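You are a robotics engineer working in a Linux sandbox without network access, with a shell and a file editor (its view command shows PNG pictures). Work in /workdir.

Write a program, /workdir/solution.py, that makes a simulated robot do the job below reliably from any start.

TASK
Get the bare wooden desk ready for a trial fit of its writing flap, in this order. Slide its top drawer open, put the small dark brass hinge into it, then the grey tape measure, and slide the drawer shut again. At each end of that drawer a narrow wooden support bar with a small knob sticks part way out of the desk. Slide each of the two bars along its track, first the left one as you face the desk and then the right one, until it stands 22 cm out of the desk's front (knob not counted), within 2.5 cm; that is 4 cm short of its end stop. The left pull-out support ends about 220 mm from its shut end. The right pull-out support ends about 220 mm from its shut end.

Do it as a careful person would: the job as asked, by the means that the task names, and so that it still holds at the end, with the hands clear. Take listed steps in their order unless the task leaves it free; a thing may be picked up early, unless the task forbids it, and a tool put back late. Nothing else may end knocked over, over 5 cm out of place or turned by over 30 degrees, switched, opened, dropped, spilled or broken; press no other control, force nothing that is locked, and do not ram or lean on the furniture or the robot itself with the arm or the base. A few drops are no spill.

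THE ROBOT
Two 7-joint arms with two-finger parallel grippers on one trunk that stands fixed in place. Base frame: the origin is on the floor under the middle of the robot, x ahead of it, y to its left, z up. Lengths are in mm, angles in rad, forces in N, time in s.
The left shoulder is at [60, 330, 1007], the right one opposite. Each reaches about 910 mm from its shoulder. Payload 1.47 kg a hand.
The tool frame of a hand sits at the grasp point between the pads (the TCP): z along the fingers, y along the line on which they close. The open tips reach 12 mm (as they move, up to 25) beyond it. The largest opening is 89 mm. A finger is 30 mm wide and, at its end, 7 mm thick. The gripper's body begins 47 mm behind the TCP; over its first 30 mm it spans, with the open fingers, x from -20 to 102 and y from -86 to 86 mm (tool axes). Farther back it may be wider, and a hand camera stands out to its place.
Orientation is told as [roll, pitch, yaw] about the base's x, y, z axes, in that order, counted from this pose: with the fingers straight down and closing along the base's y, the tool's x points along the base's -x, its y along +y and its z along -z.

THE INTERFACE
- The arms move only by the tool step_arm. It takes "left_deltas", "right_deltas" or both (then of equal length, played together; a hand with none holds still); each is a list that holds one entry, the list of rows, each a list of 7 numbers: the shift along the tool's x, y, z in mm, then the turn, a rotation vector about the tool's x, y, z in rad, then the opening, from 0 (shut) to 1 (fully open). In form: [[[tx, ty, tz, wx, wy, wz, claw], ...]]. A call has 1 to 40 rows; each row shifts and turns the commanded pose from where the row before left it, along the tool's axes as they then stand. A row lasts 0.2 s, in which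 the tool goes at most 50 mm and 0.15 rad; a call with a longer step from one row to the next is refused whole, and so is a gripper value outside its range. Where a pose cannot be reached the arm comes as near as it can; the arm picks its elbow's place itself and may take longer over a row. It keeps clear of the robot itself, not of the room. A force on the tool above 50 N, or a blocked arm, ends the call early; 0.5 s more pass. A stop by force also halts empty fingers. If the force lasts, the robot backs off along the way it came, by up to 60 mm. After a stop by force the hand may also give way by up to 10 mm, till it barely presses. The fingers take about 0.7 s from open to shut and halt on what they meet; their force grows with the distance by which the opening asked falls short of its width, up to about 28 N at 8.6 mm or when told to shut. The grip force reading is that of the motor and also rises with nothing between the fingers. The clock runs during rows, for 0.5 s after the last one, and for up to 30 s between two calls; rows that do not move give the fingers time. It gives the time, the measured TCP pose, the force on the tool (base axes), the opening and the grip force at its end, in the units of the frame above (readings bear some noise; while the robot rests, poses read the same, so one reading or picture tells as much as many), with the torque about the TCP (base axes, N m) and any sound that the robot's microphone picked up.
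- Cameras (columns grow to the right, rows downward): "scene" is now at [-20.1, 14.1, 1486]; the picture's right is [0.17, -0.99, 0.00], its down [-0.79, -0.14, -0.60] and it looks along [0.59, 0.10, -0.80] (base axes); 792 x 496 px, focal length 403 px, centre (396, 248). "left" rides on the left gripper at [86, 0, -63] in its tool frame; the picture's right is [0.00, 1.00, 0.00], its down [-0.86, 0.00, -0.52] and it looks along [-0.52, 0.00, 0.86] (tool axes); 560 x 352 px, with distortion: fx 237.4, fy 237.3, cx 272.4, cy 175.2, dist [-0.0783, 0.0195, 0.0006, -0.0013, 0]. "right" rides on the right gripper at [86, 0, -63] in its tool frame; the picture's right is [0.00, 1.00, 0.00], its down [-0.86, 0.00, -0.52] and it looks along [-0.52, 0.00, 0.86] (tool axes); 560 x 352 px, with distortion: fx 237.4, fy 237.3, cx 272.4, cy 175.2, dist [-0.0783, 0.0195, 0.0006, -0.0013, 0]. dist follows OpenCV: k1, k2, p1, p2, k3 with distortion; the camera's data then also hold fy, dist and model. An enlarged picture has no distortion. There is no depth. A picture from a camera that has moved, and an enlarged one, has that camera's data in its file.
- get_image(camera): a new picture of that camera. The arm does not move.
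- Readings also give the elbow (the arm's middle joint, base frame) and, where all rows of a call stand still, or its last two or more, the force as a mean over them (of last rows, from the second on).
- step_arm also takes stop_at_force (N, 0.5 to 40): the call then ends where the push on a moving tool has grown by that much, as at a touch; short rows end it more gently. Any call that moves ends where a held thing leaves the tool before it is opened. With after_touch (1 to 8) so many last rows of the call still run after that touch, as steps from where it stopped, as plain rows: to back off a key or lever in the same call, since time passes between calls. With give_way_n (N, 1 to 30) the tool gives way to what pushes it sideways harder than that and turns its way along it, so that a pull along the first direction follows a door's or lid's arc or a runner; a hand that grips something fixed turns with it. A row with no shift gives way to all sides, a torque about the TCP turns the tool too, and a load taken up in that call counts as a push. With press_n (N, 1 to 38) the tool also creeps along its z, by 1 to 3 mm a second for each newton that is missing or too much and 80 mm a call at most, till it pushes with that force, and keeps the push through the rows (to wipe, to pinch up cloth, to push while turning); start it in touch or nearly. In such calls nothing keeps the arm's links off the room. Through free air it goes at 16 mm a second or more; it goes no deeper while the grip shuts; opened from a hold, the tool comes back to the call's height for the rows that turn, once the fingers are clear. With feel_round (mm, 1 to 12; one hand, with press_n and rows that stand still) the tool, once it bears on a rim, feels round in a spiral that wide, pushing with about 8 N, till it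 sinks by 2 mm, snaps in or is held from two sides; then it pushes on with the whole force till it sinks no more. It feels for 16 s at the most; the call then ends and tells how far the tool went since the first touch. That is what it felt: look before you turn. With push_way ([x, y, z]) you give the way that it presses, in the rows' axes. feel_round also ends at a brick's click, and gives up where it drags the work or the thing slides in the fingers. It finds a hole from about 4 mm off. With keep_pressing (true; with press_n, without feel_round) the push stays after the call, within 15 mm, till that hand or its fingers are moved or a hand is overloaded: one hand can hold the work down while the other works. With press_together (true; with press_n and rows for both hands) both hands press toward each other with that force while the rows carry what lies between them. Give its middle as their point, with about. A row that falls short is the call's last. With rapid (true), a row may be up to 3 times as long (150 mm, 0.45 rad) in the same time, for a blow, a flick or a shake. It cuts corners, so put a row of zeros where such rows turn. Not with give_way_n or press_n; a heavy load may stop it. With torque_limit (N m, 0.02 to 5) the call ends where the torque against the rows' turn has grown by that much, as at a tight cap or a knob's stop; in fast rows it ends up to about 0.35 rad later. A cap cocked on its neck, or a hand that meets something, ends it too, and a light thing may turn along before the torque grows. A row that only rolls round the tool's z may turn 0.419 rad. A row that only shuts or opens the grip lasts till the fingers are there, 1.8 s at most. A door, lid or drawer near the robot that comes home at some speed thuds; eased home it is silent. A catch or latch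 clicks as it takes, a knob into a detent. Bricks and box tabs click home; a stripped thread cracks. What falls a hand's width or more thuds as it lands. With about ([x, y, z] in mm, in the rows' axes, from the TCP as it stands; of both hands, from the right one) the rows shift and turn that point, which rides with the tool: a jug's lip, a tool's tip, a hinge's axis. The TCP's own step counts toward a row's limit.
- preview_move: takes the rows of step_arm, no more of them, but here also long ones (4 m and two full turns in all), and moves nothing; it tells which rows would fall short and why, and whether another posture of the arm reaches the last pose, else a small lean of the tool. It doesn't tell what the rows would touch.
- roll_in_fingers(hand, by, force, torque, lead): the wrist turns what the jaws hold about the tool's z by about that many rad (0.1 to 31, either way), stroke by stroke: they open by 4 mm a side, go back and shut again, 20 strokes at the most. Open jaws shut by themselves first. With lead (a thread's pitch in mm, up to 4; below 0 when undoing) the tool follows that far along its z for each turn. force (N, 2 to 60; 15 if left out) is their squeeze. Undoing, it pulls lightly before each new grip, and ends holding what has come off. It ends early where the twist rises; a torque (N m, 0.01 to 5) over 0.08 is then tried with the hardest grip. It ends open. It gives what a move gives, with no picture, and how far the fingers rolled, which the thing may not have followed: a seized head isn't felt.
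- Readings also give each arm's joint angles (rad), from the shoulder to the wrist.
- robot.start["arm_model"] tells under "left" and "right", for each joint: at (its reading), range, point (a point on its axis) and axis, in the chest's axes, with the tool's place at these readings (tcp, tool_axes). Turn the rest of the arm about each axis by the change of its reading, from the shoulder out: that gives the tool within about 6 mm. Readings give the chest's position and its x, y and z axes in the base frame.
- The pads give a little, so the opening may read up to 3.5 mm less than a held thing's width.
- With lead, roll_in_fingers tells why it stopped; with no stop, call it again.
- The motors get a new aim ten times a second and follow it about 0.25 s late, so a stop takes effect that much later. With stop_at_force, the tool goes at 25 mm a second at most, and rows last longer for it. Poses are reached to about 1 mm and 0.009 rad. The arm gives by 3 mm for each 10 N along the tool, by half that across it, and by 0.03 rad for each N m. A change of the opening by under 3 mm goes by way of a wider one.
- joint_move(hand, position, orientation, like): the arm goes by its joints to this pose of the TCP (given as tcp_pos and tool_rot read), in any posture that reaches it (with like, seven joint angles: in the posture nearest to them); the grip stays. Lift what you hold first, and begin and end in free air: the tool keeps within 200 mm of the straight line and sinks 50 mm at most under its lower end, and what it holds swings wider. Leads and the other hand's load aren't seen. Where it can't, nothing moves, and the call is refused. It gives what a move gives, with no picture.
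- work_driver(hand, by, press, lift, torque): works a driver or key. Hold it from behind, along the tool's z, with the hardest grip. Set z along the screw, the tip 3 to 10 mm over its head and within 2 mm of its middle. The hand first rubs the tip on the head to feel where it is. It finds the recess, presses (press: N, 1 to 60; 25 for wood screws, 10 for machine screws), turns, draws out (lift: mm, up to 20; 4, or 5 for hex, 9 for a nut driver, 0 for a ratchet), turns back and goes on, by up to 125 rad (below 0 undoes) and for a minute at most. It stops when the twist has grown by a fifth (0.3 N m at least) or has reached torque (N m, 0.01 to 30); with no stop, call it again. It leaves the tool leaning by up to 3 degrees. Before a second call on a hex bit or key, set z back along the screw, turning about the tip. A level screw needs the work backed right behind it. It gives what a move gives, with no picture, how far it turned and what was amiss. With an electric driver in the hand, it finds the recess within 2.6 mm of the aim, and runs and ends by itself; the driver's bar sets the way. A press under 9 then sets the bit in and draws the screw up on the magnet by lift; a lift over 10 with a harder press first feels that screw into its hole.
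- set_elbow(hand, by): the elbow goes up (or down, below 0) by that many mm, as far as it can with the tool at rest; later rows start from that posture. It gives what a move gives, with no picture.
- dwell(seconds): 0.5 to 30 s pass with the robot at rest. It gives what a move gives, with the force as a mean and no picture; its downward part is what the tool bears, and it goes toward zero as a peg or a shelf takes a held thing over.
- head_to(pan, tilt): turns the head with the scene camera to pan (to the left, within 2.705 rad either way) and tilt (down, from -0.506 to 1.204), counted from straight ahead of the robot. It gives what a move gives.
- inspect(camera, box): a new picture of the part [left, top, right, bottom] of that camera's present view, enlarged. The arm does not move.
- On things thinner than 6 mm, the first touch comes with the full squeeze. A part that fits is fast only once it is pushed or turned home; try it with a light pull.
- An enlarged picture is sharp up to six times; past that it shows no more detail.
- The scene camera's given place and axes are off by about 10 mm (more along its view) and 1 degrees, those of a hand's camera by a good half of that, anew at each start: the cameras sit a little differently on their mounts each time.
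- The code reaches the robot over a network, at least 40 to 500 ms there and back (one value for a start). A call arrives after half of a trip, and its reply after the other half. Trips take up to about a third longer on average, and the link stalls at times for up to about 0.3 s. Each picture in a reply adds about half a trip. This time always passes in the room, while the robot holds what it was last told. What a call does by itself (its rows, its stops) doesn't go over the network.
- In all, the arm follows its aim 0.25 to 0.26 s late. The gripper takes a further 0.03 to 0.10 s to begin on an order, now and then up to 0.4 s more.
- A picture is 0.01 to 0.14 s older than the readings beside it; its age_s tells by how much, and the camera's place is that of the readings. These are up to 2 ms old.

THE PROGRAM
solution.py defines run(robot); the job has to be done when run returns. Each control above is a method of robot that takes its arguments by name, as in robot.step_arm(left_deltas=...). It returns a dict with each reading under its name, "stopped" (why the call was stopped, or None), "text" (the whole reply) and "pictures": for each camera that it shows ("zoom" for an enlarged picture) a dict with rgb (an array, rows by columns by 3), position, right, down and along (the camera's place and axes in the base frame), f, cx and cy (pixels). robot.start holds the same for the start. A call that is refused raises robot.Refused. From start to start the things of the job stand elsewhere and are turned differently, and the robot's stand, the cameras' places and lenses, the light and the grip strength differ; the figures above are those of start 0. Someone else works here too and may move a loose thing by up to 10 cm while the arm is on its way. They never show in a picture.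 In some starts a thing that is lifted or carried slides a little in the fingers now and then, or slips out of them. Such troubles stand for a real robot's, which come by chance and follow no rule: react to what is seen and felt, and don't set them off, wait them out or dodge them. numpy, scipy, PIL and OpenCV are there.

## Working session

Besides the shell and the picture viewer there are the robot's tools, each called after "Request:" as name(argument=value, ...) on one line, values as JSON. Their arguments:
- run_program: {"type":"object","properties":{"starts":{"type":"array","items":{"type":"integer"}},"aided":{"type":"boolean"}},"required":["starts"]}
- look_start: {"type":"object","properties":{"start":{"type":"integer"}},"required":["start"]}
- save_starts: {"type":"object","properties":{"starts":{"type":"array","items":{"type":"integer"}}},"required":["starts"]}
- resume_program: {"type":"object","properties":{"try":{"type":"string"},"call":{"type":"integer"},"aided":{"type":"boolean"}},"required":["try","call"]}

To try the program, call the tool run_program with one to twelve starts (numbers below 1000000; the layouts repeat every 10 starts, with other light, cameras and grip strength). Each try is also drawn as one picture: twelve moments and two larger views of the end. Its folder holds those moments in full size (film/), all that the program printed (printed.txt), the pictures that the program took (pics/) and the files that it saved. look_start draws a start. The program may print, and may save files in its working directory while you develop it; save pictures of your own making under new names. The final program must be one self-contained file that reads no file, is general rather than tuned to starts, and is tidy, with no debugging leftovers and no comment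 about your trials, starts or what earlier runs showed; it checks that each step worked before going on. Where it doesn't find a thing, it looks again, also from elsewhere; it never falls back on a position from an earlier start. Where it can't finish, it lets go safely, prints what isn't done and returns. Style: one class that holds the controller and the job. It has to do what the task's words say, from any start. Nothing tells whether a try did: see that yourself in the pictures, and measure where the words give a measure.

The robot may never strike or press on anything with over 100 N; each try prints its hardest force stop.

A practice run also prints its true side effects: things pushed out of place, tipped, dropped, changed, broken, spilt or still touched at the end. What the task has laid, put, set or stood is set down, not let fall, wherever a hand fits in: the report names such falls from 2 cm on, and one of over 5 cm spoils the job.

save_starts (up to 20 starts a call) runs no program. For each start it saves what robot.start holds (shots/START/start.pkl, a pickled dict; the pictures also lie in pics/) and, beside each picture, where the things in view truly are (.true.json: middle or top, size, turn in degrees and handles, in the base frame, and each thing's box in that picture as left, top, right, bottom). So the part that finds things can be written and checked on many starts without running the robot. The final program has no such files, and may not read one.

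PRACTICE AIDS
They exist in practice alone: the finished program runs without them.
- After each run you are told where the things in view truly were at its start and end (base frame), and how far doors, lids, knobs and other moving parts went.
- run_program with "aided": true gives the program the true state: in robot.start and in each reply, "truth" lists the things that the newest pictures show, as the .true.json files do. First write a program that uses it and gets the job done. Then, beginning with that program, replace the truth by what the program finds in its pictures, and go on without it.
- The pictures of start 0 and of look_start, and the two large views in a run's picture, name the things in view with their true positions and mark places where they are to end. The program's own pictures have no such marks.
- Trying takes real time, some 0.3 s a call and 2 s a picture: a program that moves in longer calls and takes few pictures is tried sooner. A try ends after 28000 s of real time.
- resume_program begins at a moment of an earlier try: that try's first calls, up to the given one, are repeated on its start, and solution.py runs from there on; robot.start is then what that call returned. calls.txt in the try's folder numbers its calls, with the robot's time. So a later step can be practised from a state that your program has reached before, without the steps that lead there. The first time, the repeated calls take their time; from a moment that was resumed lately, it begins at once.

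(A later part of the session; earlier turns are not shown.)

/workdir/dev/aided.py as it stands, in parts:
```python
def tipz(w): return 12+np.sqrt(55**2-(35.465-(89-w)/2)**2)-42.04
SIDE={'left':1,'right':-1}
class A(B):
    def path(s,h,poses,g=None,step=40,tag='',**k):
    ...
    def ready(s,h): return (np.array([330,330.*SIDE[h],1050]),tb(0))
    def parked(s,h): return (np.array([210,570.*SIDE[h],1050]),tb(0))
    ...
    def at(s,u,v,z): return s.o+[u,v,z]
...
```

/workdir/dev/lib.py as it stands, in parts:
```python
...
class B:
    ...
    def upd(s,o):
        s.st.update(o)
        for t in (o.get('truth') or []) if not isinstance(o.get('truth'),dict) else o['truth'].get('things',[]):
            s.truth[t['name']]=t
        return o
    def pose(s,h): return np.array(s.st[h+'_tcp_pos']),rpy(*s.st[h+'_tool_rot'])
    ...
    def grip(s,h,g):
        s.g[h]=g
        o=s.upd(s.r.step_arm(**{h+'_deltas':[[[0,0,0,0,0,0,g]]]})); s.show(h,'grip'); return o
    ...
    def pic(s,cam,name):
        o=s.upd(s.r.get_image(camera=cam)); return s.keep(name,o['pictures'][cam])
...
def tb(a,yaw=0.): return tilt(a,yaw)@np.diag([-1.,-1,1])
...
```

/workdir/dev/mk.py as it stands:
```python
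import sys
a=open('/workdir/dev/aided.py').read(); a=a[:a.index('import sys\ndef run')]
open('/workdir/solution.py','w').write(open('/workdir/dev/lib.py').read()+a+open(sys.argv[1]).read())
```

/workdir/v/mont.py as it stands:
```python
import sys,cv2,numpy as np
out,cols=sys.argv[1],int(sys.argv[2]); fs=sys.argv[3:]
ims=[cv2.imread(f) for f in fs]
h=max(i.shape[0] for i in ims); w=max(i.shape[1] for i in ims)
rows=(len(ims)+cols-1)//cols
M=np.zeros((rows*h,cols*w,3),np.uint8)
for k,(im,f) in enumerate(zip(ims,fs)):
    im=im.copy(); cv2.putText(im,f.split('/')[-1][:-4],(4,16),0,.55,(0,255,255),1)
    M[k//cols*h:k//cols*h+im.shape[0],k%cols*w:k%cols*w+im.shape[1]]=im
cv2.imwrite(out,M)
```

View /workdir/v/a.png

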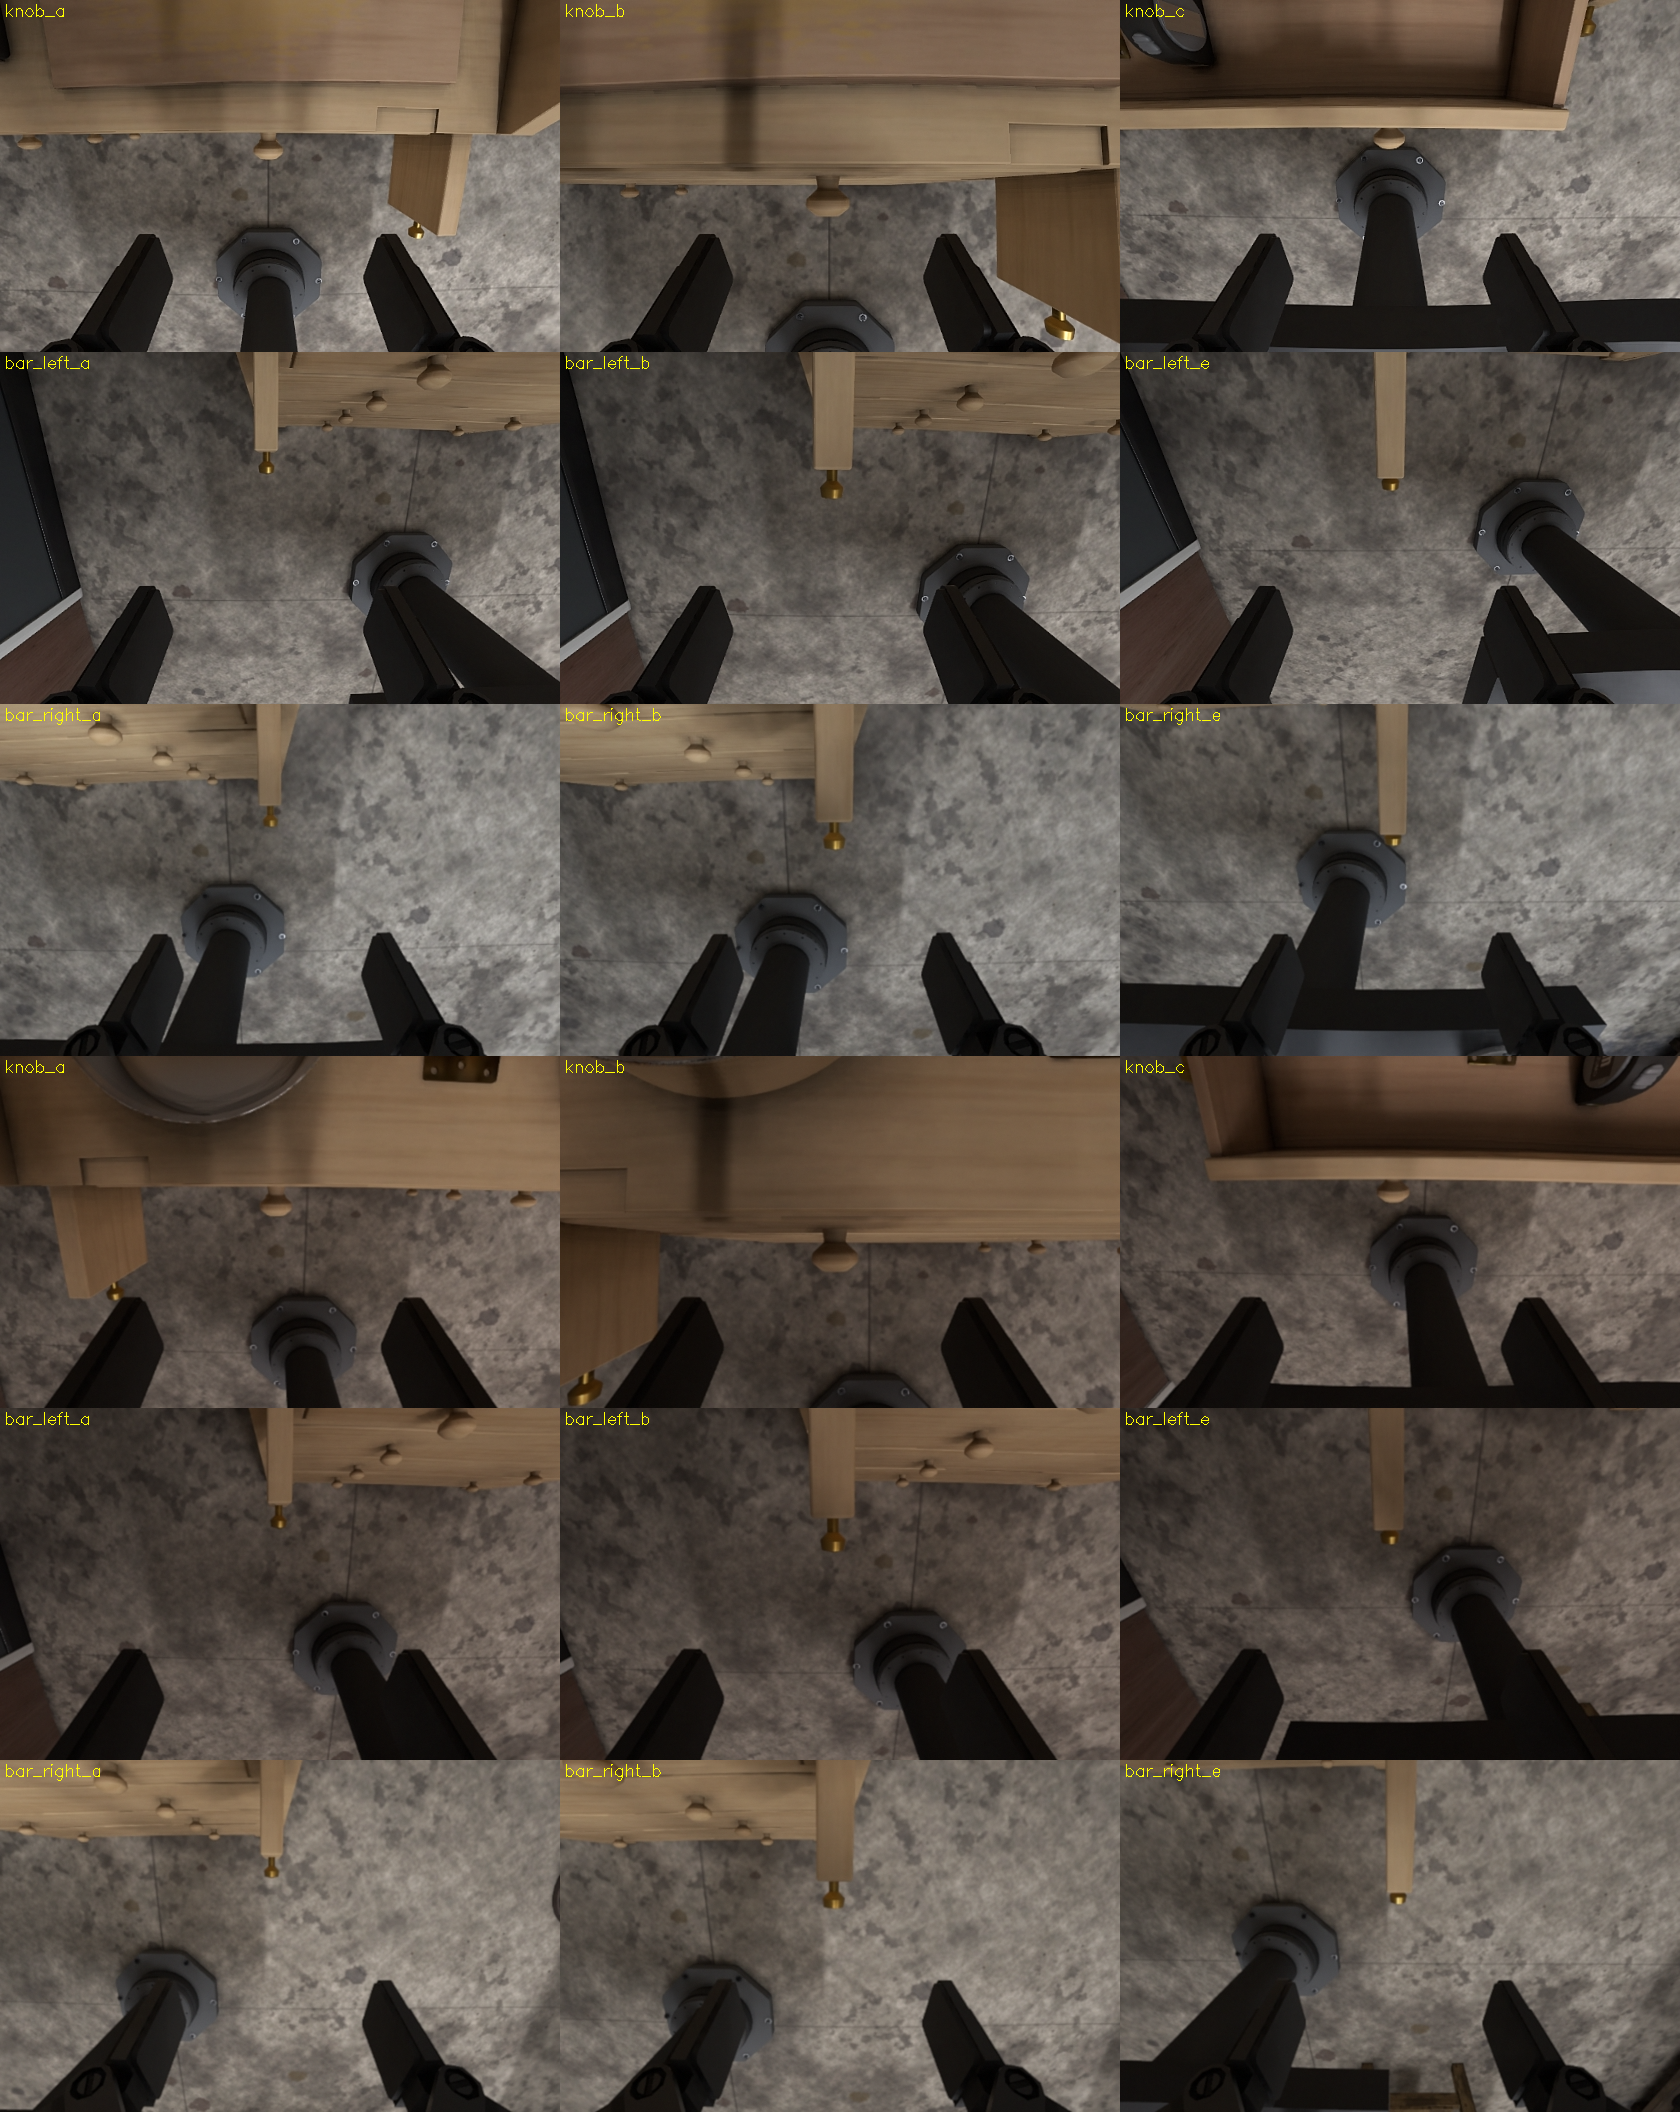

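View /workdir/v/b.png

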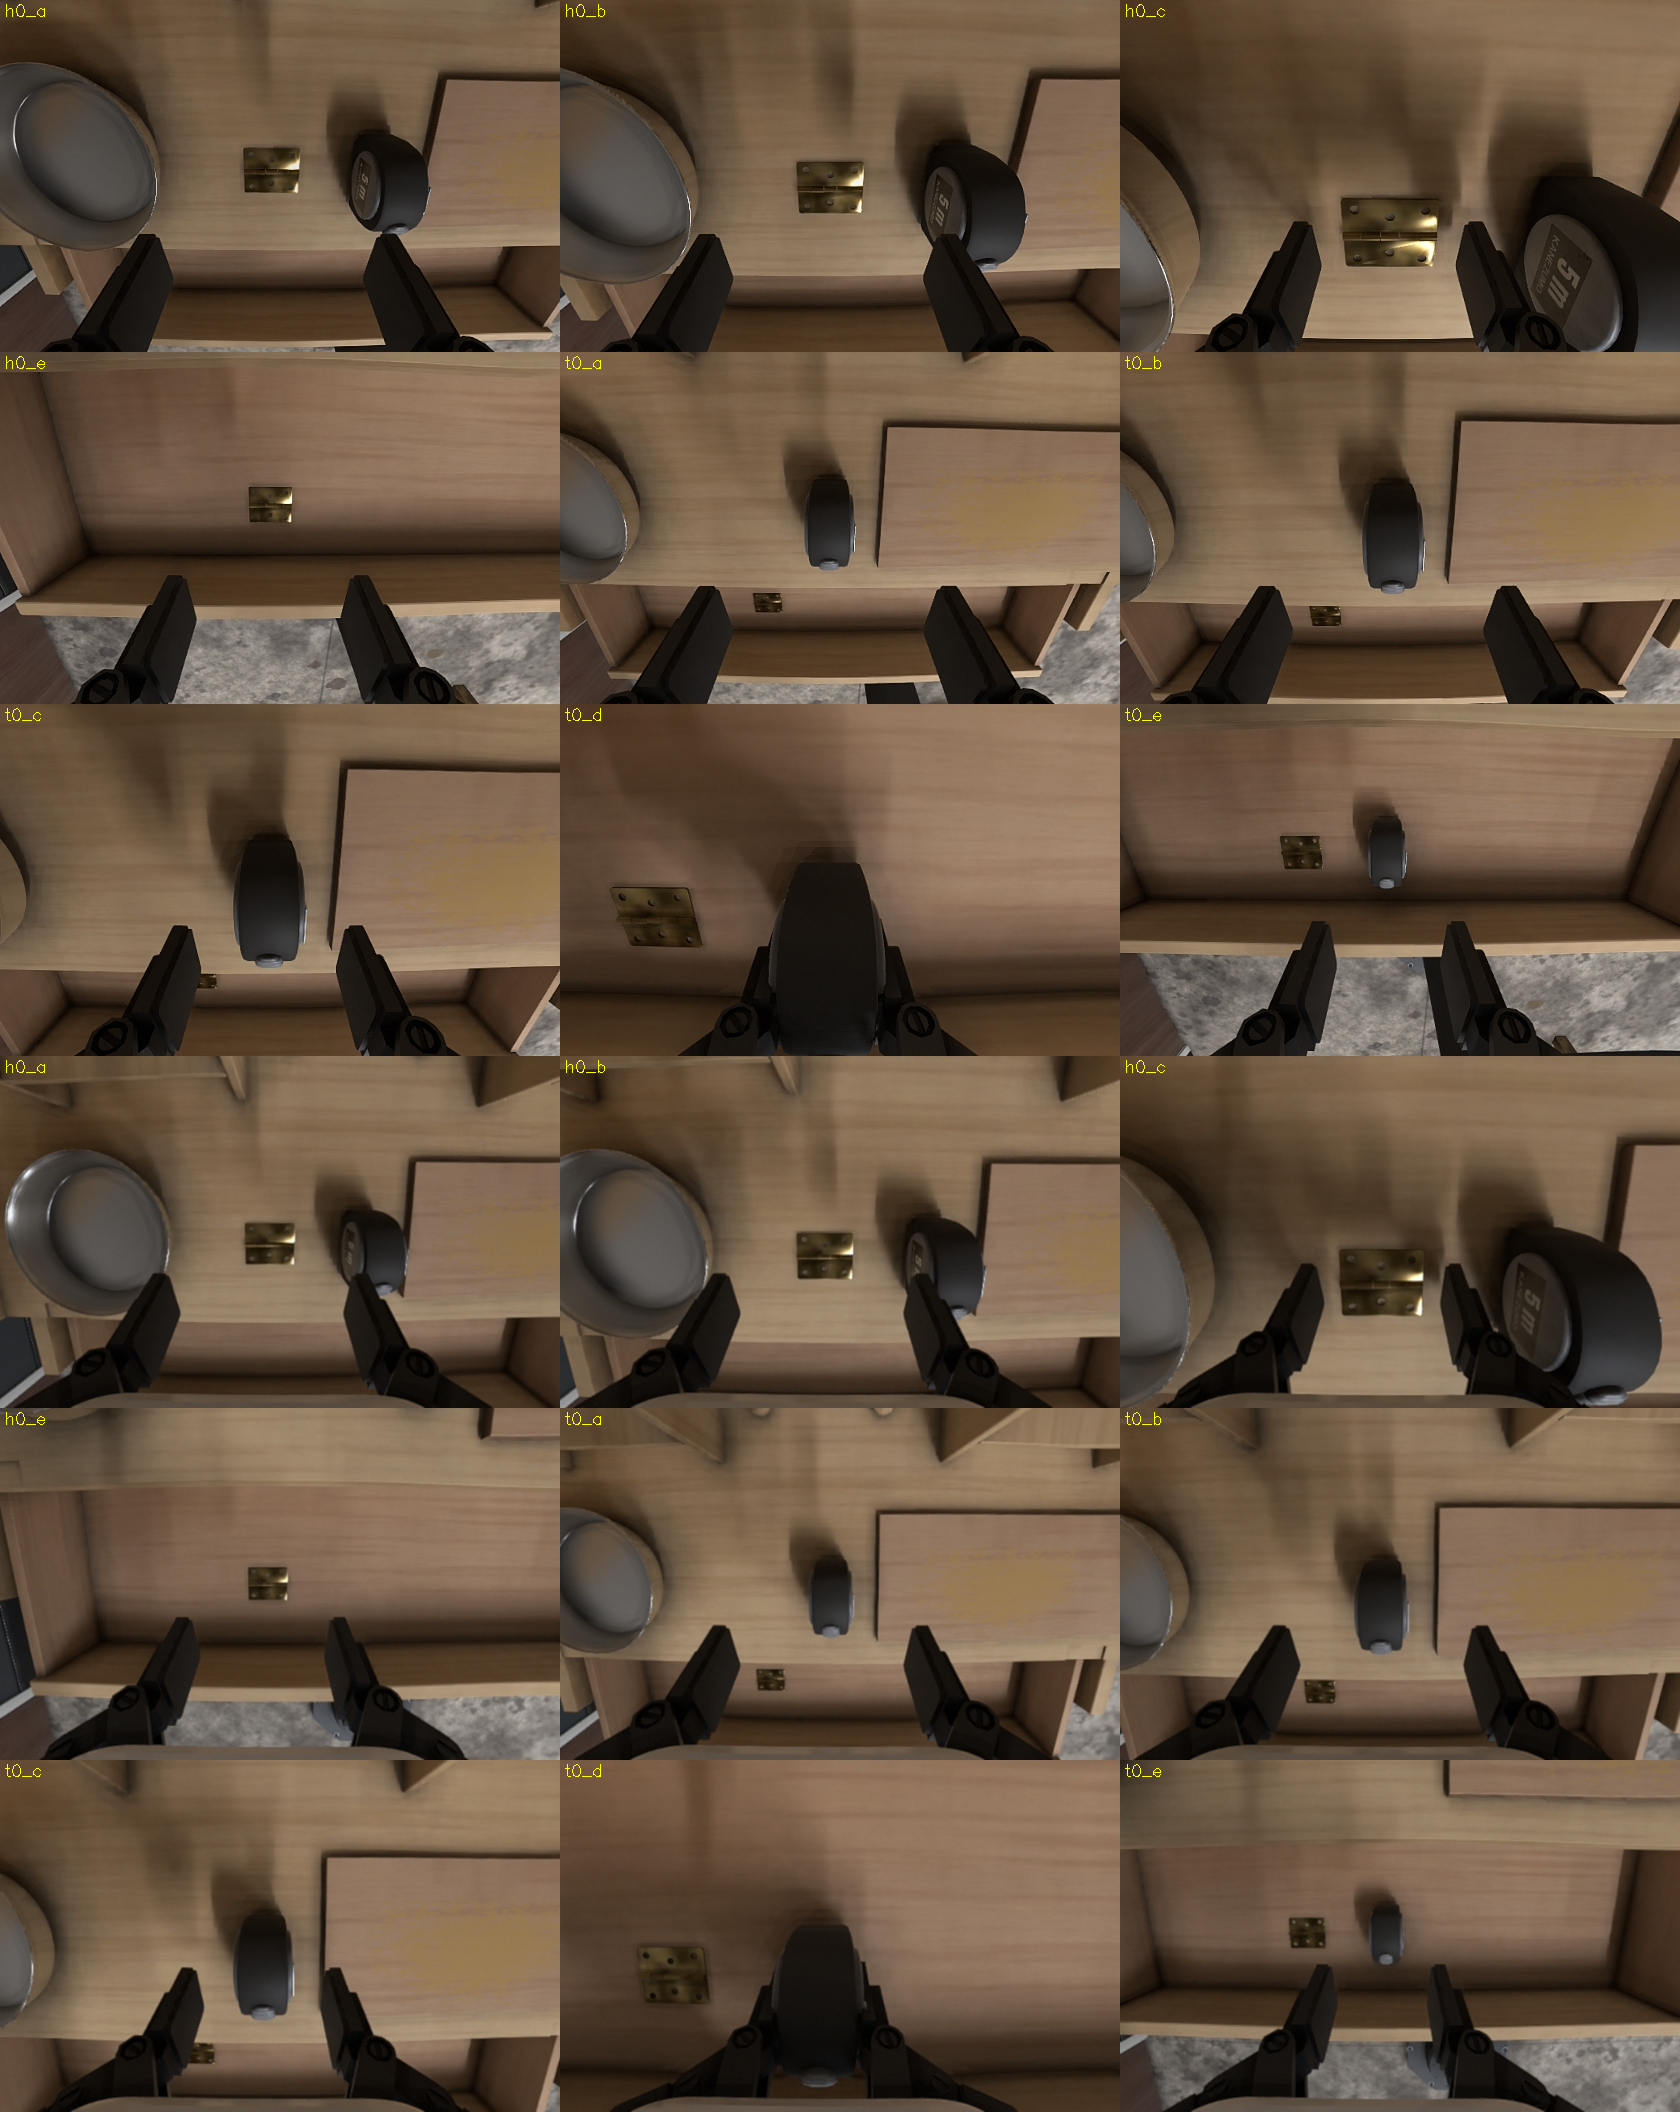

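```bash
cd /workdir; cat dev/e6.py; cat dev/post.py; cut -c1-220 runs/009_start20/log.txt | head -40
```

```text
import sys
def run(robot):
    sys.stdout=open('log.txt','w',buffering=1)
    s=A(robot); h='left'
    m=np.array(s.truth['top desk drawer']['handles']).mean(0); s.o=np.array([m[0]+20,m[1],0])
    for k in SIDE:
        p,R=s.pose(k); s.path(k,[(np.array([340,SIDE[k]*max(SIDE[k]*p[1],200),1050]),R)])
        s.upd(robot.joint_move(hand=k,position=s.parked(k)[0].tolist(),orientation=[0,0,np.pi],like=[-.5,-.78,-.33,2.4,-.23,1.5,-.7]))
    def centre(name='tmp'):
        s.pic(h,name); t=s.truth['brass hinge']; c=np.array(t['centre']); y=np.radians(t['yaw'])
        return c-10*np.array([np.cos(y),np.sin(y),0]),t['yaw'],t
    def grasp(c,yaw,a,up=0,w=66,wc=50):
        R=tb(a,yaw); p=c-R@[-15+6*min(1,15/a),0,tipz(wc)]; p[2]=760+up-(R@[-15,0,tipz(w)])[2]; return p,R
    def pick(c,yaw,a,w,wc,name):
        s.path(h,[grasp(c,yaw,a,30),grasp(c,yaw,a,8,w,wc)],g=w/89); s.path(h,[grasp(c,yaw,a,-6,w,wc)],step=2,stop_at_force=3)
        p,R=s.pose(h); R=tb(a,yaw); rise=(tipz(wc)-tipz(w))*np.cos(np.radians(a))-1
        s.path(h,[(p+[0,0,rise],R)],g=(wc+4)/89); s.grip(h,0); w1=s.st[h+'_grip_width']; p,_=s.pose(h)
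        s.path(h,[(p+[0,0,30],R)],step=12); s.path(h,[(p+[-40,0,30],R),(p+[0,0,30],R)],step=30)
        c2,y2,t=centre(name); print('RESULT',name,'tilt',a,'grip',w1,s.st[h+'_grip_width'],t['centre'],t['yaw'],t['tilt'],t['foot_top_z'])
        return p,R
    def put(p,R):
        s.path(h,[(p+[0,0,8],R)],step=15); s.path(h,[(p+[0,0,-6],R)],step=2,stop_at_force=3); s.grip(h,66/89); s.path(h,[(p+[0,0,40],R)])
    s.path(h,[s.ready(h),(s.at(70,90,900),tb(10)),(s.at(92,90,820),tb(10))],g=.7)
    home=s.at(80,95,760)
    for k,(a,hy) in enumerate(((15,90),(35,90),(50,90),(40,70),(40,55),(40,20),(15,45),(50,0))):
        c,y,t=centre(); y=(y+90)%180-90
        ty=(y+45)%90-45
        s.path(h,[grasp(c,ty,5,60)])
        p,R=pick(c,ty,5,66,50,'re%d'%k)
        c2,y2,t=centre(); d=(hy-y2+90)%180-90
        s.path(h,[(p+[0,0,70],R),(grasp(home,ty+d,5,70)[0],tb(5,ty+d))])
        if abs(ty+d)>40:
            q=grasp(home,ty+d,5,0)[0]; q[2]=p[2]
        else: q=grasp(home,ty+d,5,0)[0]; q[2]=p[2]
        put(q,tb(5,ty+d)); s.path(h,[(q+[0,0,80],tb(5,ty+d))])
        c,y,t=centre(); print('RESULT set',t['centre'],t['yaw'])
        s.path(h,[grasp(c,0,a,70)])
        p,R=pick(c,0,a,68,44 if hy>80 else 50 if hy<10 else 52,'try%d'%k); put(p,R)
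        c,y,t=centre('after%d'%k); print('RESULT after',t['centre'],t['yaw'],t['tilt'],t['size'])
    for a in (15,50):
        c,y,t=centre(); s.path(h,[grasp(c,0,a,70,0,0),grasp(c,0,a,12,0,0)],g=0); s.path(h,[grasp(c,0,a,-3,0,0)],step=2,stop_at_force=4)
        p,R=s.pose(h); R=tb(a); print('RESULT top',(p+R@[-15,0,tipz(0)])[2])
        d=-25 if a==15 else -20
        s.path(h,[(p+[0,0,-1.5],R),(p+[d,-10,-1.5],R)],step=8,tag='RESULT drag'); s.path(h,[(p+[d,-10,60],R)],g=0); c2,y,t=centre('drag%d'%a); print('RESULT moved',c2-c,y)
from kin import *
import warnings; warnings.simplefilter('ignore')
h='left'
Z=np.diag([-1.,-1,1])
def tb(a): return tilt(a)@Z
ready=np.array([330,330,1050.])
P={}
for name,seed in dict(up=[0,-.72,0,2.4,0,1.45,0],out5=[.5,-.77,-.33,2.4,-.23,1.5,.27],out9=[.95,-.87,-.62,2.34,-.46,1.57,.52]).items():
    q,e=ik(h,seed,ready,tb(0),50); P[name]=q; print(name,q,e,fk(h,q)[3][3])
def row(poses):
    s=''
    for n,q in P.items():
        Q,w,m=follow(h,q,poses); s+=' %6.2f'%(m if w<1 else -min(w,99))
    return s
print('bars'); 
for fx in (570,660,750):
  for y in (50,200,300,400,500,600,720):
    print(fx,'%4d'%y,' | '.join(row([([fx-190,y,850],tb(30)),([fx-170,y,740],tb(a)),([fx-130,y,698],tb(a)),([fx-250,y,698],tb(a)),([fx-280,y,730],tb(a)),([fx-280,y,900],tb(20)),(ready,tb(0))]) for a in (25,35,45)))
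print('items')
for fx in (590,690,740):
  for y in (-50,100,250,330,400,480):
    print(fx,'%4d'%y,' | '.join(row([([fx+40,y,900],tb(a)),([fx+92,y,785],tb(a)),([fx+92,y,830],tb(a)),([fx-100,y,830],tb(a)),([fx-100,y,665],tb(a)),([fx-100,y,900],tb(a)),(ready,tb(0))]) for a in (5,15,25,35)))
 ->[340.0, 354.1, 1050.0] left t 1.2 [339.4, 355.4, 1049.3] [0.0, -0.005, 0.0] F [-0.4, 0.1, -1.0] w 88.9 0.0 q [0.867, -0.922, -0.607, 2.368, -0.475, 1.592, -2.684] stop None
 ->[340.0, -200.0, 1050.0] right t 6.2 [339.4, -199.9, 1049.3] [0.002, -0.002, -0.002] F [0.0, 0.3, -0.4] w 88.7 0.2 q [0.48, -0.588, -0.035, 2.335, -0.019, 1.393, -2.686] stop None
 ->[730.0, 302.0, 820.0] left t 14.3 [732.2, 301.1, 822.3] [0.003, 0.174, 3.14] F [0.1, 0.1, 0.7] w 62.0 0.0 q [-0.175, 0.744, 0.286, 1.477, -0.276, 0.784, 0.201] stop None
 ->[738.0, 302.0, 840.7] left t 15.8 [738.5, 302.7, 840.3] [0.004, 0.091, 3.14] F [-1.0, 0.3, 0.4] w 62.0 0.0 q [-0.155, 0.805, 0.291, 1.292, -0.25, 0.99, 0.168] stop None
 ->[738.0, 302.0, 788.7] left t 16.9 [738.2, 301.6, 789.0] [0.0, 0.084, -3.138] F [0.3, 0.1, -0.3] w 66.0 0.1 q [-0.14, 0.878, 0.267, 1.309, -0.265, 0.904, 0.185] stop None
 ->[738.0, 302.0, 774.7] left t 18.9 [736.9, 302.5, 780.9] [0.0, 0.084, -3.138] F [0.1, 0.5, -0.1] w 66.0 0.3 q [-0.141, 0.887, 0.264, 1.318, -0.267, 0.885, 0.187] stop stopped in row 7 (left hand): the force on the tool
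 ->[736.9, 302.5, 783.0] left t 19.8 [736.6, 301.8, 783.6] [0.0, 0.094, 3.137] F [-0.2, -1.5, 1.8] w 54.0 0.4 q [-0.145, 0.876, 0.267, 1.335, -0.269, 0.871, 0.182] stop None
grip left t 21.6 [736.9, 303.7, 784.4] [-0.002, 0.091, 3.138] F [-1.3, -0.1, 3.4] w 49.9 27.8 q [-0.145, 0.876, 0.265, 1.328, -0.269, 0.878, 0.18] stop None
 ->[736.9, 303.7, 814.4] left t 23.1 [736.5, 302.0, 812.9] [-0.003, 0.091, 3.138] F [0.4, 0.6, -0.8] w 49.9 26.6 q [-0.143, 0.831, 0.271, 1.323, -0.258, 0.93, 0.176] stop None
 ->[736.9, 303.7, 814.4] left t 24.6 [735.7, 303.7, 814.8] [0.003, 0.085, -3.136] F [0.1, -0.3, 0.1] w 49.9 27.8 q [-0.145, 0.829, 0.267, 1.318, -0.243, 0.939, 0.171] stop None
RESULT re0 tilt 5 grip 49.9 49.9 [720.0, 304.0, 793.0] -180.0 1 [790.0, 795.0]
 ->[718.0, 300.0, 850.7] left t 28.9 [719.0, 299.8, 851.4] [0.004, 0.087, 1.571] F [-0.9, -0.3, -0.1] w 49.9 27.4 q [-0.368, 0.867, 0.614, 1.243, -0.403, 1.161, -1.342] stop None
 ->[718.0, 300.0, 792.4] left t 30.4 [718.1, 301.2, 790.8] [-0.002, 0.086, 1.573] F [0.5, 0.3, -0.2] w 49.9 27.9 q [-0.361, 0.937, 0.578, 1.299, -0.435, 1.033, -1.33] stop None
 ->[718.0, 300.0, 778.4] left t 32.5 [717.7, 299.6, 784.4] [0.0, 0.085, 1.566] F [0.7, 0.0, 0.2] w 49.9 27.5 q [-0.36, 0.946, 0.574, 1.302, -0.438, 1.023, -1.333] stop stopped in row 7 (left hand): the force on the tool 
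grip left t 33.6 [717.6, 299.6, 784.3] [0.0, 0.085, 1.566] F [-0.2, 0.0, -0.2] w 66.0 0.2 q [-0.36, 0.946, 0.574, 1.302, -0.438, 1.023, -1.333] stop None
 ->[718.0, 300.0, 824.4] left t 34.9 [717.7, 300.6, 824.4] [-0.004, 0.086, 1.574] F [0.4, -1.0, -0.4] w 66.0 0.1 q [-0.367, 0.885, 0.592, 1.29, -0.41, 1.089, -1.337] stop None
 ->[718.0, 300.0, 864.4] left t 36.0 [718.0, 300.7, 863.5] [0.002, 0.087, 1.566] F [-0.2, 0.5, -0.8] w 66.0 0.1 q [-0.363, 0.846, 0.606, 1.239, -0.384, 1.18, -1.358] stop None
RESULT set [718.0, 316.0, 762.0] 90.0
 ->[720.8, 306.0, 852.7] left t 39.7 [722.2, 305.5, 853.3] [0.004, 0.263, -3.138] F [0.5, 0.9, 0.5] w 66.0 0.1 q [-0.162, 0.606, 0.241, 1.635, -0.229, 0.66, 0.183] stop None
 ->[720.6, 306.0, 790.2] left t 41.0 [720.3, 307.2, 789.8] [0.004, 0.263, -3.138] F [-0.2, -0.4, 0.5] w 67.8 0.1 q [-0.164, 0.71, 0.229, 1.663, -0.288, 0.532, 0.225] stop None
 ->[720.6, 306.0, 776.2] left t 43.0 [719.9, 303.8, 782.5] [-0.003, 0.26, -3.14] F [-0.6, 0.6, 1.3] w 68.3 0.7 q [-0.147, 0.724, 0.216, 1.66, -0.297, 0.527, 0.239] stop stopped in row 6 (left hand): the force on the tool
 ->[719.9, 303.8, 785.8] left t 44.5 [719.5, 305.7, 786.5] [-0.002, 0.26, -3.141] F [-0.9, 0.1, 0.5] w 48.2 0.0 q [-0.154, 0.716, 0.222, 1.663, -0.291, 0.529, 0.23] stop None
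grip left t 46.1 [719.4, 305.4, 787.0] [0.0, 0.262, 3.141] F [0.9, -1.8, 2.9] w 42.6 28.0 q [-0.157, 0.714, 0.225, 1.665, -0.29, 0.529, 0.227] stop None
 ->[719.4, 305.4, 817.0] left t 47.4 [720.3, 305.5, 815.0] [0.0, 0.26, 3.141] F [-0.2, -0.6, -0.6] w 42.6 27.5 q [-0.166, 0.667, 0.241, 1.658, -0.271, 0.585, 0.211] stop None
 ->[719.4, 305.4, 817.0] left t 49.1 [719.3, 305.3, 817.9] [0.0, 0.262, 3.139] F [0.1, -0.5, 0.2] w 42.6 27.3 q [-0.162, 0.658, 0.236, 1.662, -0.264, 0.586, 0.208] stop None
RESULT try0 tilt 15 grip 42.6 42.6 [718.0, 315.0, 793.0] 91.0 2 [791.0, 796.0]
 ->[719.4, 305.4, 795.0] left t 50.5 [720.7, 304.6, 795.1] [0.0, 0.262, 3.139] F [-0.7, -1.0, 0.0] w 42.6 27.0 q [-0.152, 0.702, 0.222, 1.66, -0.276, 0.545, 0.218] stop None
 ->[719.4, 305.4, 781.0] left t 52.7 [718.9, 305.6, 787.1] [0.0, 0.262, 3.141] F [0.1, 0.1, 1.1] w 42.6 27.2 q [-0.15, 0.71, 0.215, 1.669, -0.279, 0.525, 0.22] stop stopped in row 8 (left hand): the force on the tool cha
grip left t 53.8 [718.9, 305.6, 787.0] [0.0, 0.262, 3.141] F [0.1, -0.1, 0.0] w 65.7 0.1 q [-0.15, 0.71, 0.215, 1.669, -0.279, 0.525, 0.22] stop None
 ->[719.4, 305.4, 827.0] left t 55.0 [718.0, 305.4, 826.8] [0.0, 0.262, 3.141] F [0.1, 1.2, 0.6] w 65.7 0.1 q [-0.162, 0.637, 0.236, 1.669, -0.253, 0.6, 0.201] stop None
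RESULT after [717.0, 316.0, 762.0] 91.0 0 [24.0, 50.0, 5.0]
 ->[724.2, 306.1, 840.7] left t 56.7 [724.7, 305.6, 840.5] [0.004, 0.093, -3.121] F [0.4, 0.3, -0.2] w 65.7 0.0 q [-0.14, 0.74, 0.246, 1.389, -0.208, 0.944, 0.171] stop None
 ->[724.2, 306.1, 788.7] left t 57.8 [724.1, 306.0, 788.9] [-0.005, 0.084, -3.122] F [0.3, -0.2, 0.9] w 65.7 0.0 q [-0.124, 0.819, 0.222, 1.405, -0.227, 0.859, 0.185] stop None
 ->[724.2, 306.1, 774.7] left t 59.9 [725.2, 306.4, 781.1] [-0.004, 0.084, -3.124] F [0.0, 0.3, -0.2] w 65.7 0.1 q [-0.124, 0.836, 0.22, 1.4, -0.227, 0.845, 0.182] stop stopped in row 7 (left hand): the force on the tool
 ->[725.2, 306.4, 783.2] left t 60.9 [724.7, 307.4, 783.5] [0.005, 0.087, -3.122] F [0.1, 0.2, 1.5] w 54.0 0.4 q [-0.133, 0.827, 0.225, 1.408, -0.22, 0.841, 0.175] stop None
grip left t 62.5 [724.9, 305.6, 785.1] [0.005, 0.091, -3.128] F [-0.6, 0.9, 5.0] w 43.1 27.9 q [-0.131, 0.826, 0.227, 1.41, -0.22, 0.841, 0.171] stop None
 ->[724.9, 305.6, 815.1] left t 63.8 [725.0, 306.9, 813.2] [0.002, 0.086, -3.119] F [-0.1, 0.0, -0.4] w 43.1 28.2 q [-0.131, 0.784, 0.229, 1.395, -0.208, 0.901, 0.173] stop None
 ->[724.9, 305.6, 815.1] left t 65.4 [724.2, 306.0, 815.2] [0.0, 0.086, -3.129] F [-0.1, 0.3, -0.9] w 43.1 28.4 q [-0.127, 0.778, 0.227, 1.398, -0.206, 0.902, 0.162] stop None
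RESULT re1 tilt 5 grip 43.1 43.1 [717.0, 316.0, 793.0] 90.0 1 [790.0, 796.0]
 ->[725.0, 307.1, 850.7] left t 67.3 [724.8, 306.5, 851.3] [0.002, 0.086, -3.121] F [0.2, 1.2, -0.2] w 43.1 28.5 q [-0.127, 0.733, 0.23, 1.365, -0.19, 0.979, 0.161] stop None
```

```bash
cd /workdir; cat > dev/e8.py <<'EOF'
import sys
def run(robot):
    sys.stdout=open('log.txt','w',buffering=1)
    s=A(robot); h='left'
    m=np.array(s.truth['top desk drawer']['handles']).mean(0); s.o=np.array([m[0]+20,m[1],0])
    for k in SIDE:
        p,R=s.pose(k); s.path(k,[(np.array([340,SIDE[k]*max(SIDE[k]*p[1],200),1050]),R)])
        s.upd(robot.joint_move(hand=k,position=s.parked(k)[0].tolist(),orientation=[0,0,np.pi],like=[-.5,-.78,-.33,2.4,-.23,1.5,-.7]))
    def centre(name='tmp'):
        s.pic(h,name); t=s.truth['brass hinge']; c=np.array(t['centre']); y=np.radians(t['yaw'])
        return c-10*np.array([np.cos(y),np.sin(y),0]),t['yaw'],t
    def grasp(c,yaw,a,up=0,w=66,wc=50):
        R=tb(a,yaw); p=c-R@[-15+6*min(1,15/a),0,tipz(wc)]; p[2]=760+up-(R@[-15,0,tipz(w)])[2]; return p,R
    def pick(c,yaw,a,w,wc,name):
        s.path(h,[grasp(c,yaw,a,30),grasp(c,yaw,a,8,w,wc)],g=w/89); s.path(h,[grasp(c,yaw,a,-6,w,wc)],step=2,stop_at_force=3)
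        p,R=s.pose(h); R=tb(a,yaw); rise=(tipz(wc)-tipz(w))*np.cos(np.radians(a))-1
        s.path(h,[(p+[0,0,rise],R)],g=(wc+4)/89); s.grip(h,0); w1=s.st[h+'_grip_width']; p,_=s.pose(h)
        s.path(h,[(p+[0,0,30],R)],step=12)
        c2,y2,t=centre(name); print('RESULT',name,'tilt',a,'grip',w1,s.st[h+'_grip_width'],t['centre'],t['yaw'],t['tilt'],t['foot_top_z'])
        return p,R
    def knuckle(c,yaw,a,name):
        w=20
        def G(up):
            R=tb(a,yaw); p=c-R@[-15+min(8,1.5/np.tan(np.radians(a))),0,tipz(5)]; p[2]=762+up-(R@[-15,0,tipz(w)])[2]; return p,R
        s.path(h,[G(30),G(7)],g=w/89); s.pic(h,name+'_pre'); s.path(h,[G(-6)],step=2,stop_at_force=3)
        p,R=s.pose(h); R=tb(a,yaw); print('RESULT touch',(p+R@[-15,0,tipz(w)])[2],s.st[h+'_ft_force'])
        s.grip(h,0); w1=s.st[h+'_grip_width']; p,_=s.pose(h); f=s.st[h+'_ft_force']
        s.path(h,[(p+[0,0,30],R)],step=12); s.path(h,[(p+[-40,0,30],R),(p+[0,0,30],R)],step=30)
        c2,y2,t=centre(name); print('RESULT',name,'tilt',a,'grip',w1,f,s.st[h+'_grip_width'],t['centre'],t['yaw'],t['tilt'],t['foot_top_z'])
        return p,R
    def put(p,R,w=66):
        s.path(h,[(p+[0,0,8],R)],step=15); s.path(h,[(p+[0,0,-6],R)],step=2,stop_at_force=3); s.grip(h,w/89); s.path(h,[(p+[0,0,40],R)])
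    s.path(h,[s.ready(h),(s.at(70,90,900),tb(10)),(s.at(92,90,820),tb(10))],g=.7)
    home=s.at(80,95,760)
    for k,(a,hy) in enumerate(((10,90),(35,90),(50,90),(25,75),(35,60),(20,45),(45,70))):
        c,y,t=centre(); y=(y+90)%180-90
        if abs(y)<40:
            ty=y; s.path(h,[grasp(c,ty,4,60)]); p,R=pick(c,ty,4,66,50,'re%d'%k); w=66
        else:
            ty=(y+45)%90-45; s.path(h,[grasp(c,ty,4,60)]); p,R=knuckle(c,ty,4,'rek%d'%k); w=20
        c2,y2,t=centre(); d=(hy-y2+90)%180-90
        s.path(h,[(p+[0,0,70],R),(grasp(home,ty+d,4,70)[0],tb(4,ty+d))])
        q=grasp(home,ty+d,4,0)[0]; q[2]=p[2]
        put(q,tb(4,ty+d),w); s.path(h,[(q+[0,0,80],tb(4,ty+d))])
        c,y,t=centre('set%d'%k); print('RESULT set',t['centre'],t['yaw'])
        s.path(h,[grasp(c,0,a,70)],g=66/89); centre('hov%d'%k)
        p,R=knuckle(c,0,a,'try%d'%k); put(p,R,20)
        c,y,t=centre('after%d'%k); print('RESULT after',t['centre'],t['yaw'],t['tilt'],t['size'])
EOF
python3 dev/mk.py dev/e8.py
```

```text
(no output)
```

Request:
run_program(starts=[20], aided=true)

```text
start 20: the program ran to its end; ended at 268 s after 221 calls; force stops 0; side effects: none; picture: runs/011_start20/film.png
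truly, at the start (base frame, mm): top desk drawer middle [811.0, 212.0, 670.0], slid to 0.0 (shut 0.0, open 300.0); brass hinge middle [721.0, 302.0, 762.0], turned 180.0 degrees; tape measure middle [730.0, 212.0, 793.0], turned 180.0 degrees; left pull-out support middle [749.0, 600.0, 686.0], slid to 100.0 (shut 0.0, open 260.0); right pull-out support middle [749.0, -176.0, 686.0], slid to 100.0 (shut 0.0, open 260.0); dusty shelf board middle [745.0, 12.0, 764.0], turned -89.0 degrees; steel parts dish middle [745.0, 462.0, 781.0], turned 180.0 degrees
truly, at the end (base frame, mm): top desk drawer middle [811.0, 212.0, 670.0], slid to 0.0 (shut 0.0, open 300.0); brass hinge middle [714.0, 293.0, 762.0], turned 92.0 degrees; tape measure middle [730.0, 212.0, 793.0], turned 180.0 degrees; left pull-out support middle [749.0, 600.0, 686.0], slid to 100.0 (shut 0.0, open 260.0); right pull-out support middle [749.0, -176.0, 686.0], slid to 100.0 (shut 0.0, open 260.0); steel parts dish middle [745.0, 462.0, 781.0], turned 180.0 degrees; small wooden knob middle [919.0, 281.0, 770.0], turned 180.0 degrees; small wooden knob middle [939.0, 221.0, 770.0], turned 180.0 degrees; small wooden knob middle [919.0, 161.0, 770.0], turned 180.0 degrees; dusty shelf board middle [745.0, 12.0, 764.0], turned -89.0 degrees; second desk drawer middle [809.0, 212.0, 525.0], slid to 0.0 (shut 0.0, open 300.0); stripped maple desk middle [860.0, 212.0, 530.0], turned -90.0 degrees; dyed sample board middle [960.0, 482.0, 1067.0], turned -87.0 degrees
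truly, parts that move: top desk drawer slides from 0 (shut) to 300 (open) mm: 0 at the start, 0 to 0 on the way, 0 at the end; left pull-out support slides from 0 (shut) to 260 (open) mm: 100 at the start, 100 to 100 on the way, 100 at the end; right pull-out support slides from 0 (shut) to 260 (open) mm: 100 at the start, 100 to 100 on the way, 100 at the end; second desk drawer slides from 0 (shut) to 300 (open) mm: 0 at the start, 0 to 0 on the way, 0 at the end; third desk drawer slides from 0 (shut) to 300 (open) mm: 0 at the start, 0 to 0 on the way, 0 at the end
```

```bash
cd /workdir; grep RESULT runs/011_start20/log.txt; python3 v/mont.py v/a.png 3 runs/011_start20/{try0_pre,try0,try1,try2,try3_pre,try3,try4_pre,try4,after4,try5_pre,try5,try6}.png
```

```text
RESULT re0 tilt 4 grip 49.9 49.9 [720.0, 301.0, 791.0] -180.0 0 [788.0, 793.0]
RESULT set [718.0, 317.0, 762.0] 90.0
RESULT touch 762.7228135306262 [-0.2, -0.2, 0.3]
RESULT try0 tilt 10 grip 0.0 [0.7, -0.2, 2.0] 0.0 [718.0, 317.0, 762.0] 90.0 0 [760.0, 765.0]
RESULT after [718.0, 317.0, 762.0] 90.0 0 [24.0, 50.0, 5.0]
RESULT touch 762.6628999092338 [0.1, 0.2, 0.3]
RESULT rek1 tilt 4 grip 0.0 [0.1, -0.3, 3.0] 0.0 [718.0, 317.0, 762.0] 90.0 0 [760.0, 765.0]
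RESULT set [718.0, 317.0, 762.0] 90.0
RESULT touch 762.9572536436291 [0.6, -0.2, 1.1]
RESULT try1 tilt 35 grip 0.1 [1.2, 0.4, 1.8] 0.1 [718.0, 316.0, 762.0] 90.0 0 [760.0, 765.0]
RESULT after [719.0, 316.0, 762.0] 90.0 0 [24.0, 50.0, 5.0]
RESULT touch 762.6628999092338 [0.3, -0.3, 0.9]
RESULT rek2 tilt 4 grip 0.0 [0.6, 1.1, 2.9] 0.0 [718.0, 315.0, 762.0] 90.0 0 [760.0, 765.0]
RESULT set [719.0, 315.0, 762.0] 90.0
RESULT touch 762.7707966696763 [-0.2, -0.1, 1.6]
RESULT try2 tilt 50 grip 0.0 [0.4, 0.6, 2.6] 0.0 [718.0, 314.0, 762.0] 90.0 0 [760.0, 765.0]
RESULT after [719.0, 314.0, 762.0] 90.0 0 [24.0, 50.0, 5.0]
RESULT touch 762.8628999092338 [-0.5, 0.4, 0.6]
RESULT rek3 tilt 4 grip 0.0 [1.0, -0.5, 2.3] 0.0 [719.0, 313.0, 762.0] 90.0 0 [760.0, 765.0]
RESULT set [719.0, 309.0, 762.0] 90.0
RESULT touch 762.8469568133823 [-0.8, 0.1, 0.4]
RESULT try3 tilt 25 grip 0.1 [0.0, 1.0, 2.6] 0.1 [719.0, 308.0, 762.0] 91.0 0 [760.0, 765.0]
RESULT after [720.0, 308.0, 762.0] 91.0 0 [24.0, 50.0, 5.0]
RESULT touch 762.8628999092338 [0.4, 0.1, -0.4]
RESULT rek4 tilt 4 grip 0.2 [-0.1, -0.7, 2.7] 0.2 [719.0, 308.0, 762.0] 91.0 0 [760.0, 765.0]
RESULT set [717.0, 304.0, 762.0] 92.0
RESULT touch 762.8572536436291 [-0.5, -0.4, -0.1]
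RESULT try4 tilt 35 grip 0.0 [1.3, -0.3, 2.9] 0.0 [717.0, 302.0, 762.0] 92.0 0 [760.0, 765.0]
RESULT after [717.0, 302.0, 762.0] 92.0 0 [24.0, 50.0, 5.0]
RESULT touch 762.8628999092338 [-0.8, 0.1, -0.3]
RESULT rek5 tilt 4 grip 0.0 [0.8, 0.6, 2.7] 0.0 [717.0, 302.0, 762.0] 92.0 0 [760.0, 765.0]
RESULT set [713.0, 297.0, 762.0] 91.0
RESULT touch 762.7229257863607 [-0.3, -0.5, -0.1]
RESULT try5 tilt 20 grip 0.0 [-0.5, -0.8, 1.9] 0.0 [714.0, 297.0, 762.0] 91.0 0 [760.0, 765.0]
RESULT after [714.0, 297.0, 762.0] 91.0 0 [24.0, 50.0, 5.0]
RESULT touch 762.7628999092339 [-0.3, 0.4, 1.0]
RESULT rek6 tilt 4 grip 0.1 [1.2, 1.0, 2.3] 0.1 [715.0, 296.0, 762.0] 91.0 0 [760.0, 765.0]
RESULT set [713.0, 293.0, 762.0] 92.0
RESULT touch 762.8499996255754 [1.2, 0.7, 0.3]
RESULT try6 tilt 45 grip 0.1 [-0.6, -0.8, 2.8] 0.1 [713.0, 293.0, 762.0] 92.0 0 [760.0, 765.0]
RESULT after [714.0, 293.0, 762.0] 92.0 0 [24.0, 50.0, 5.0]
```

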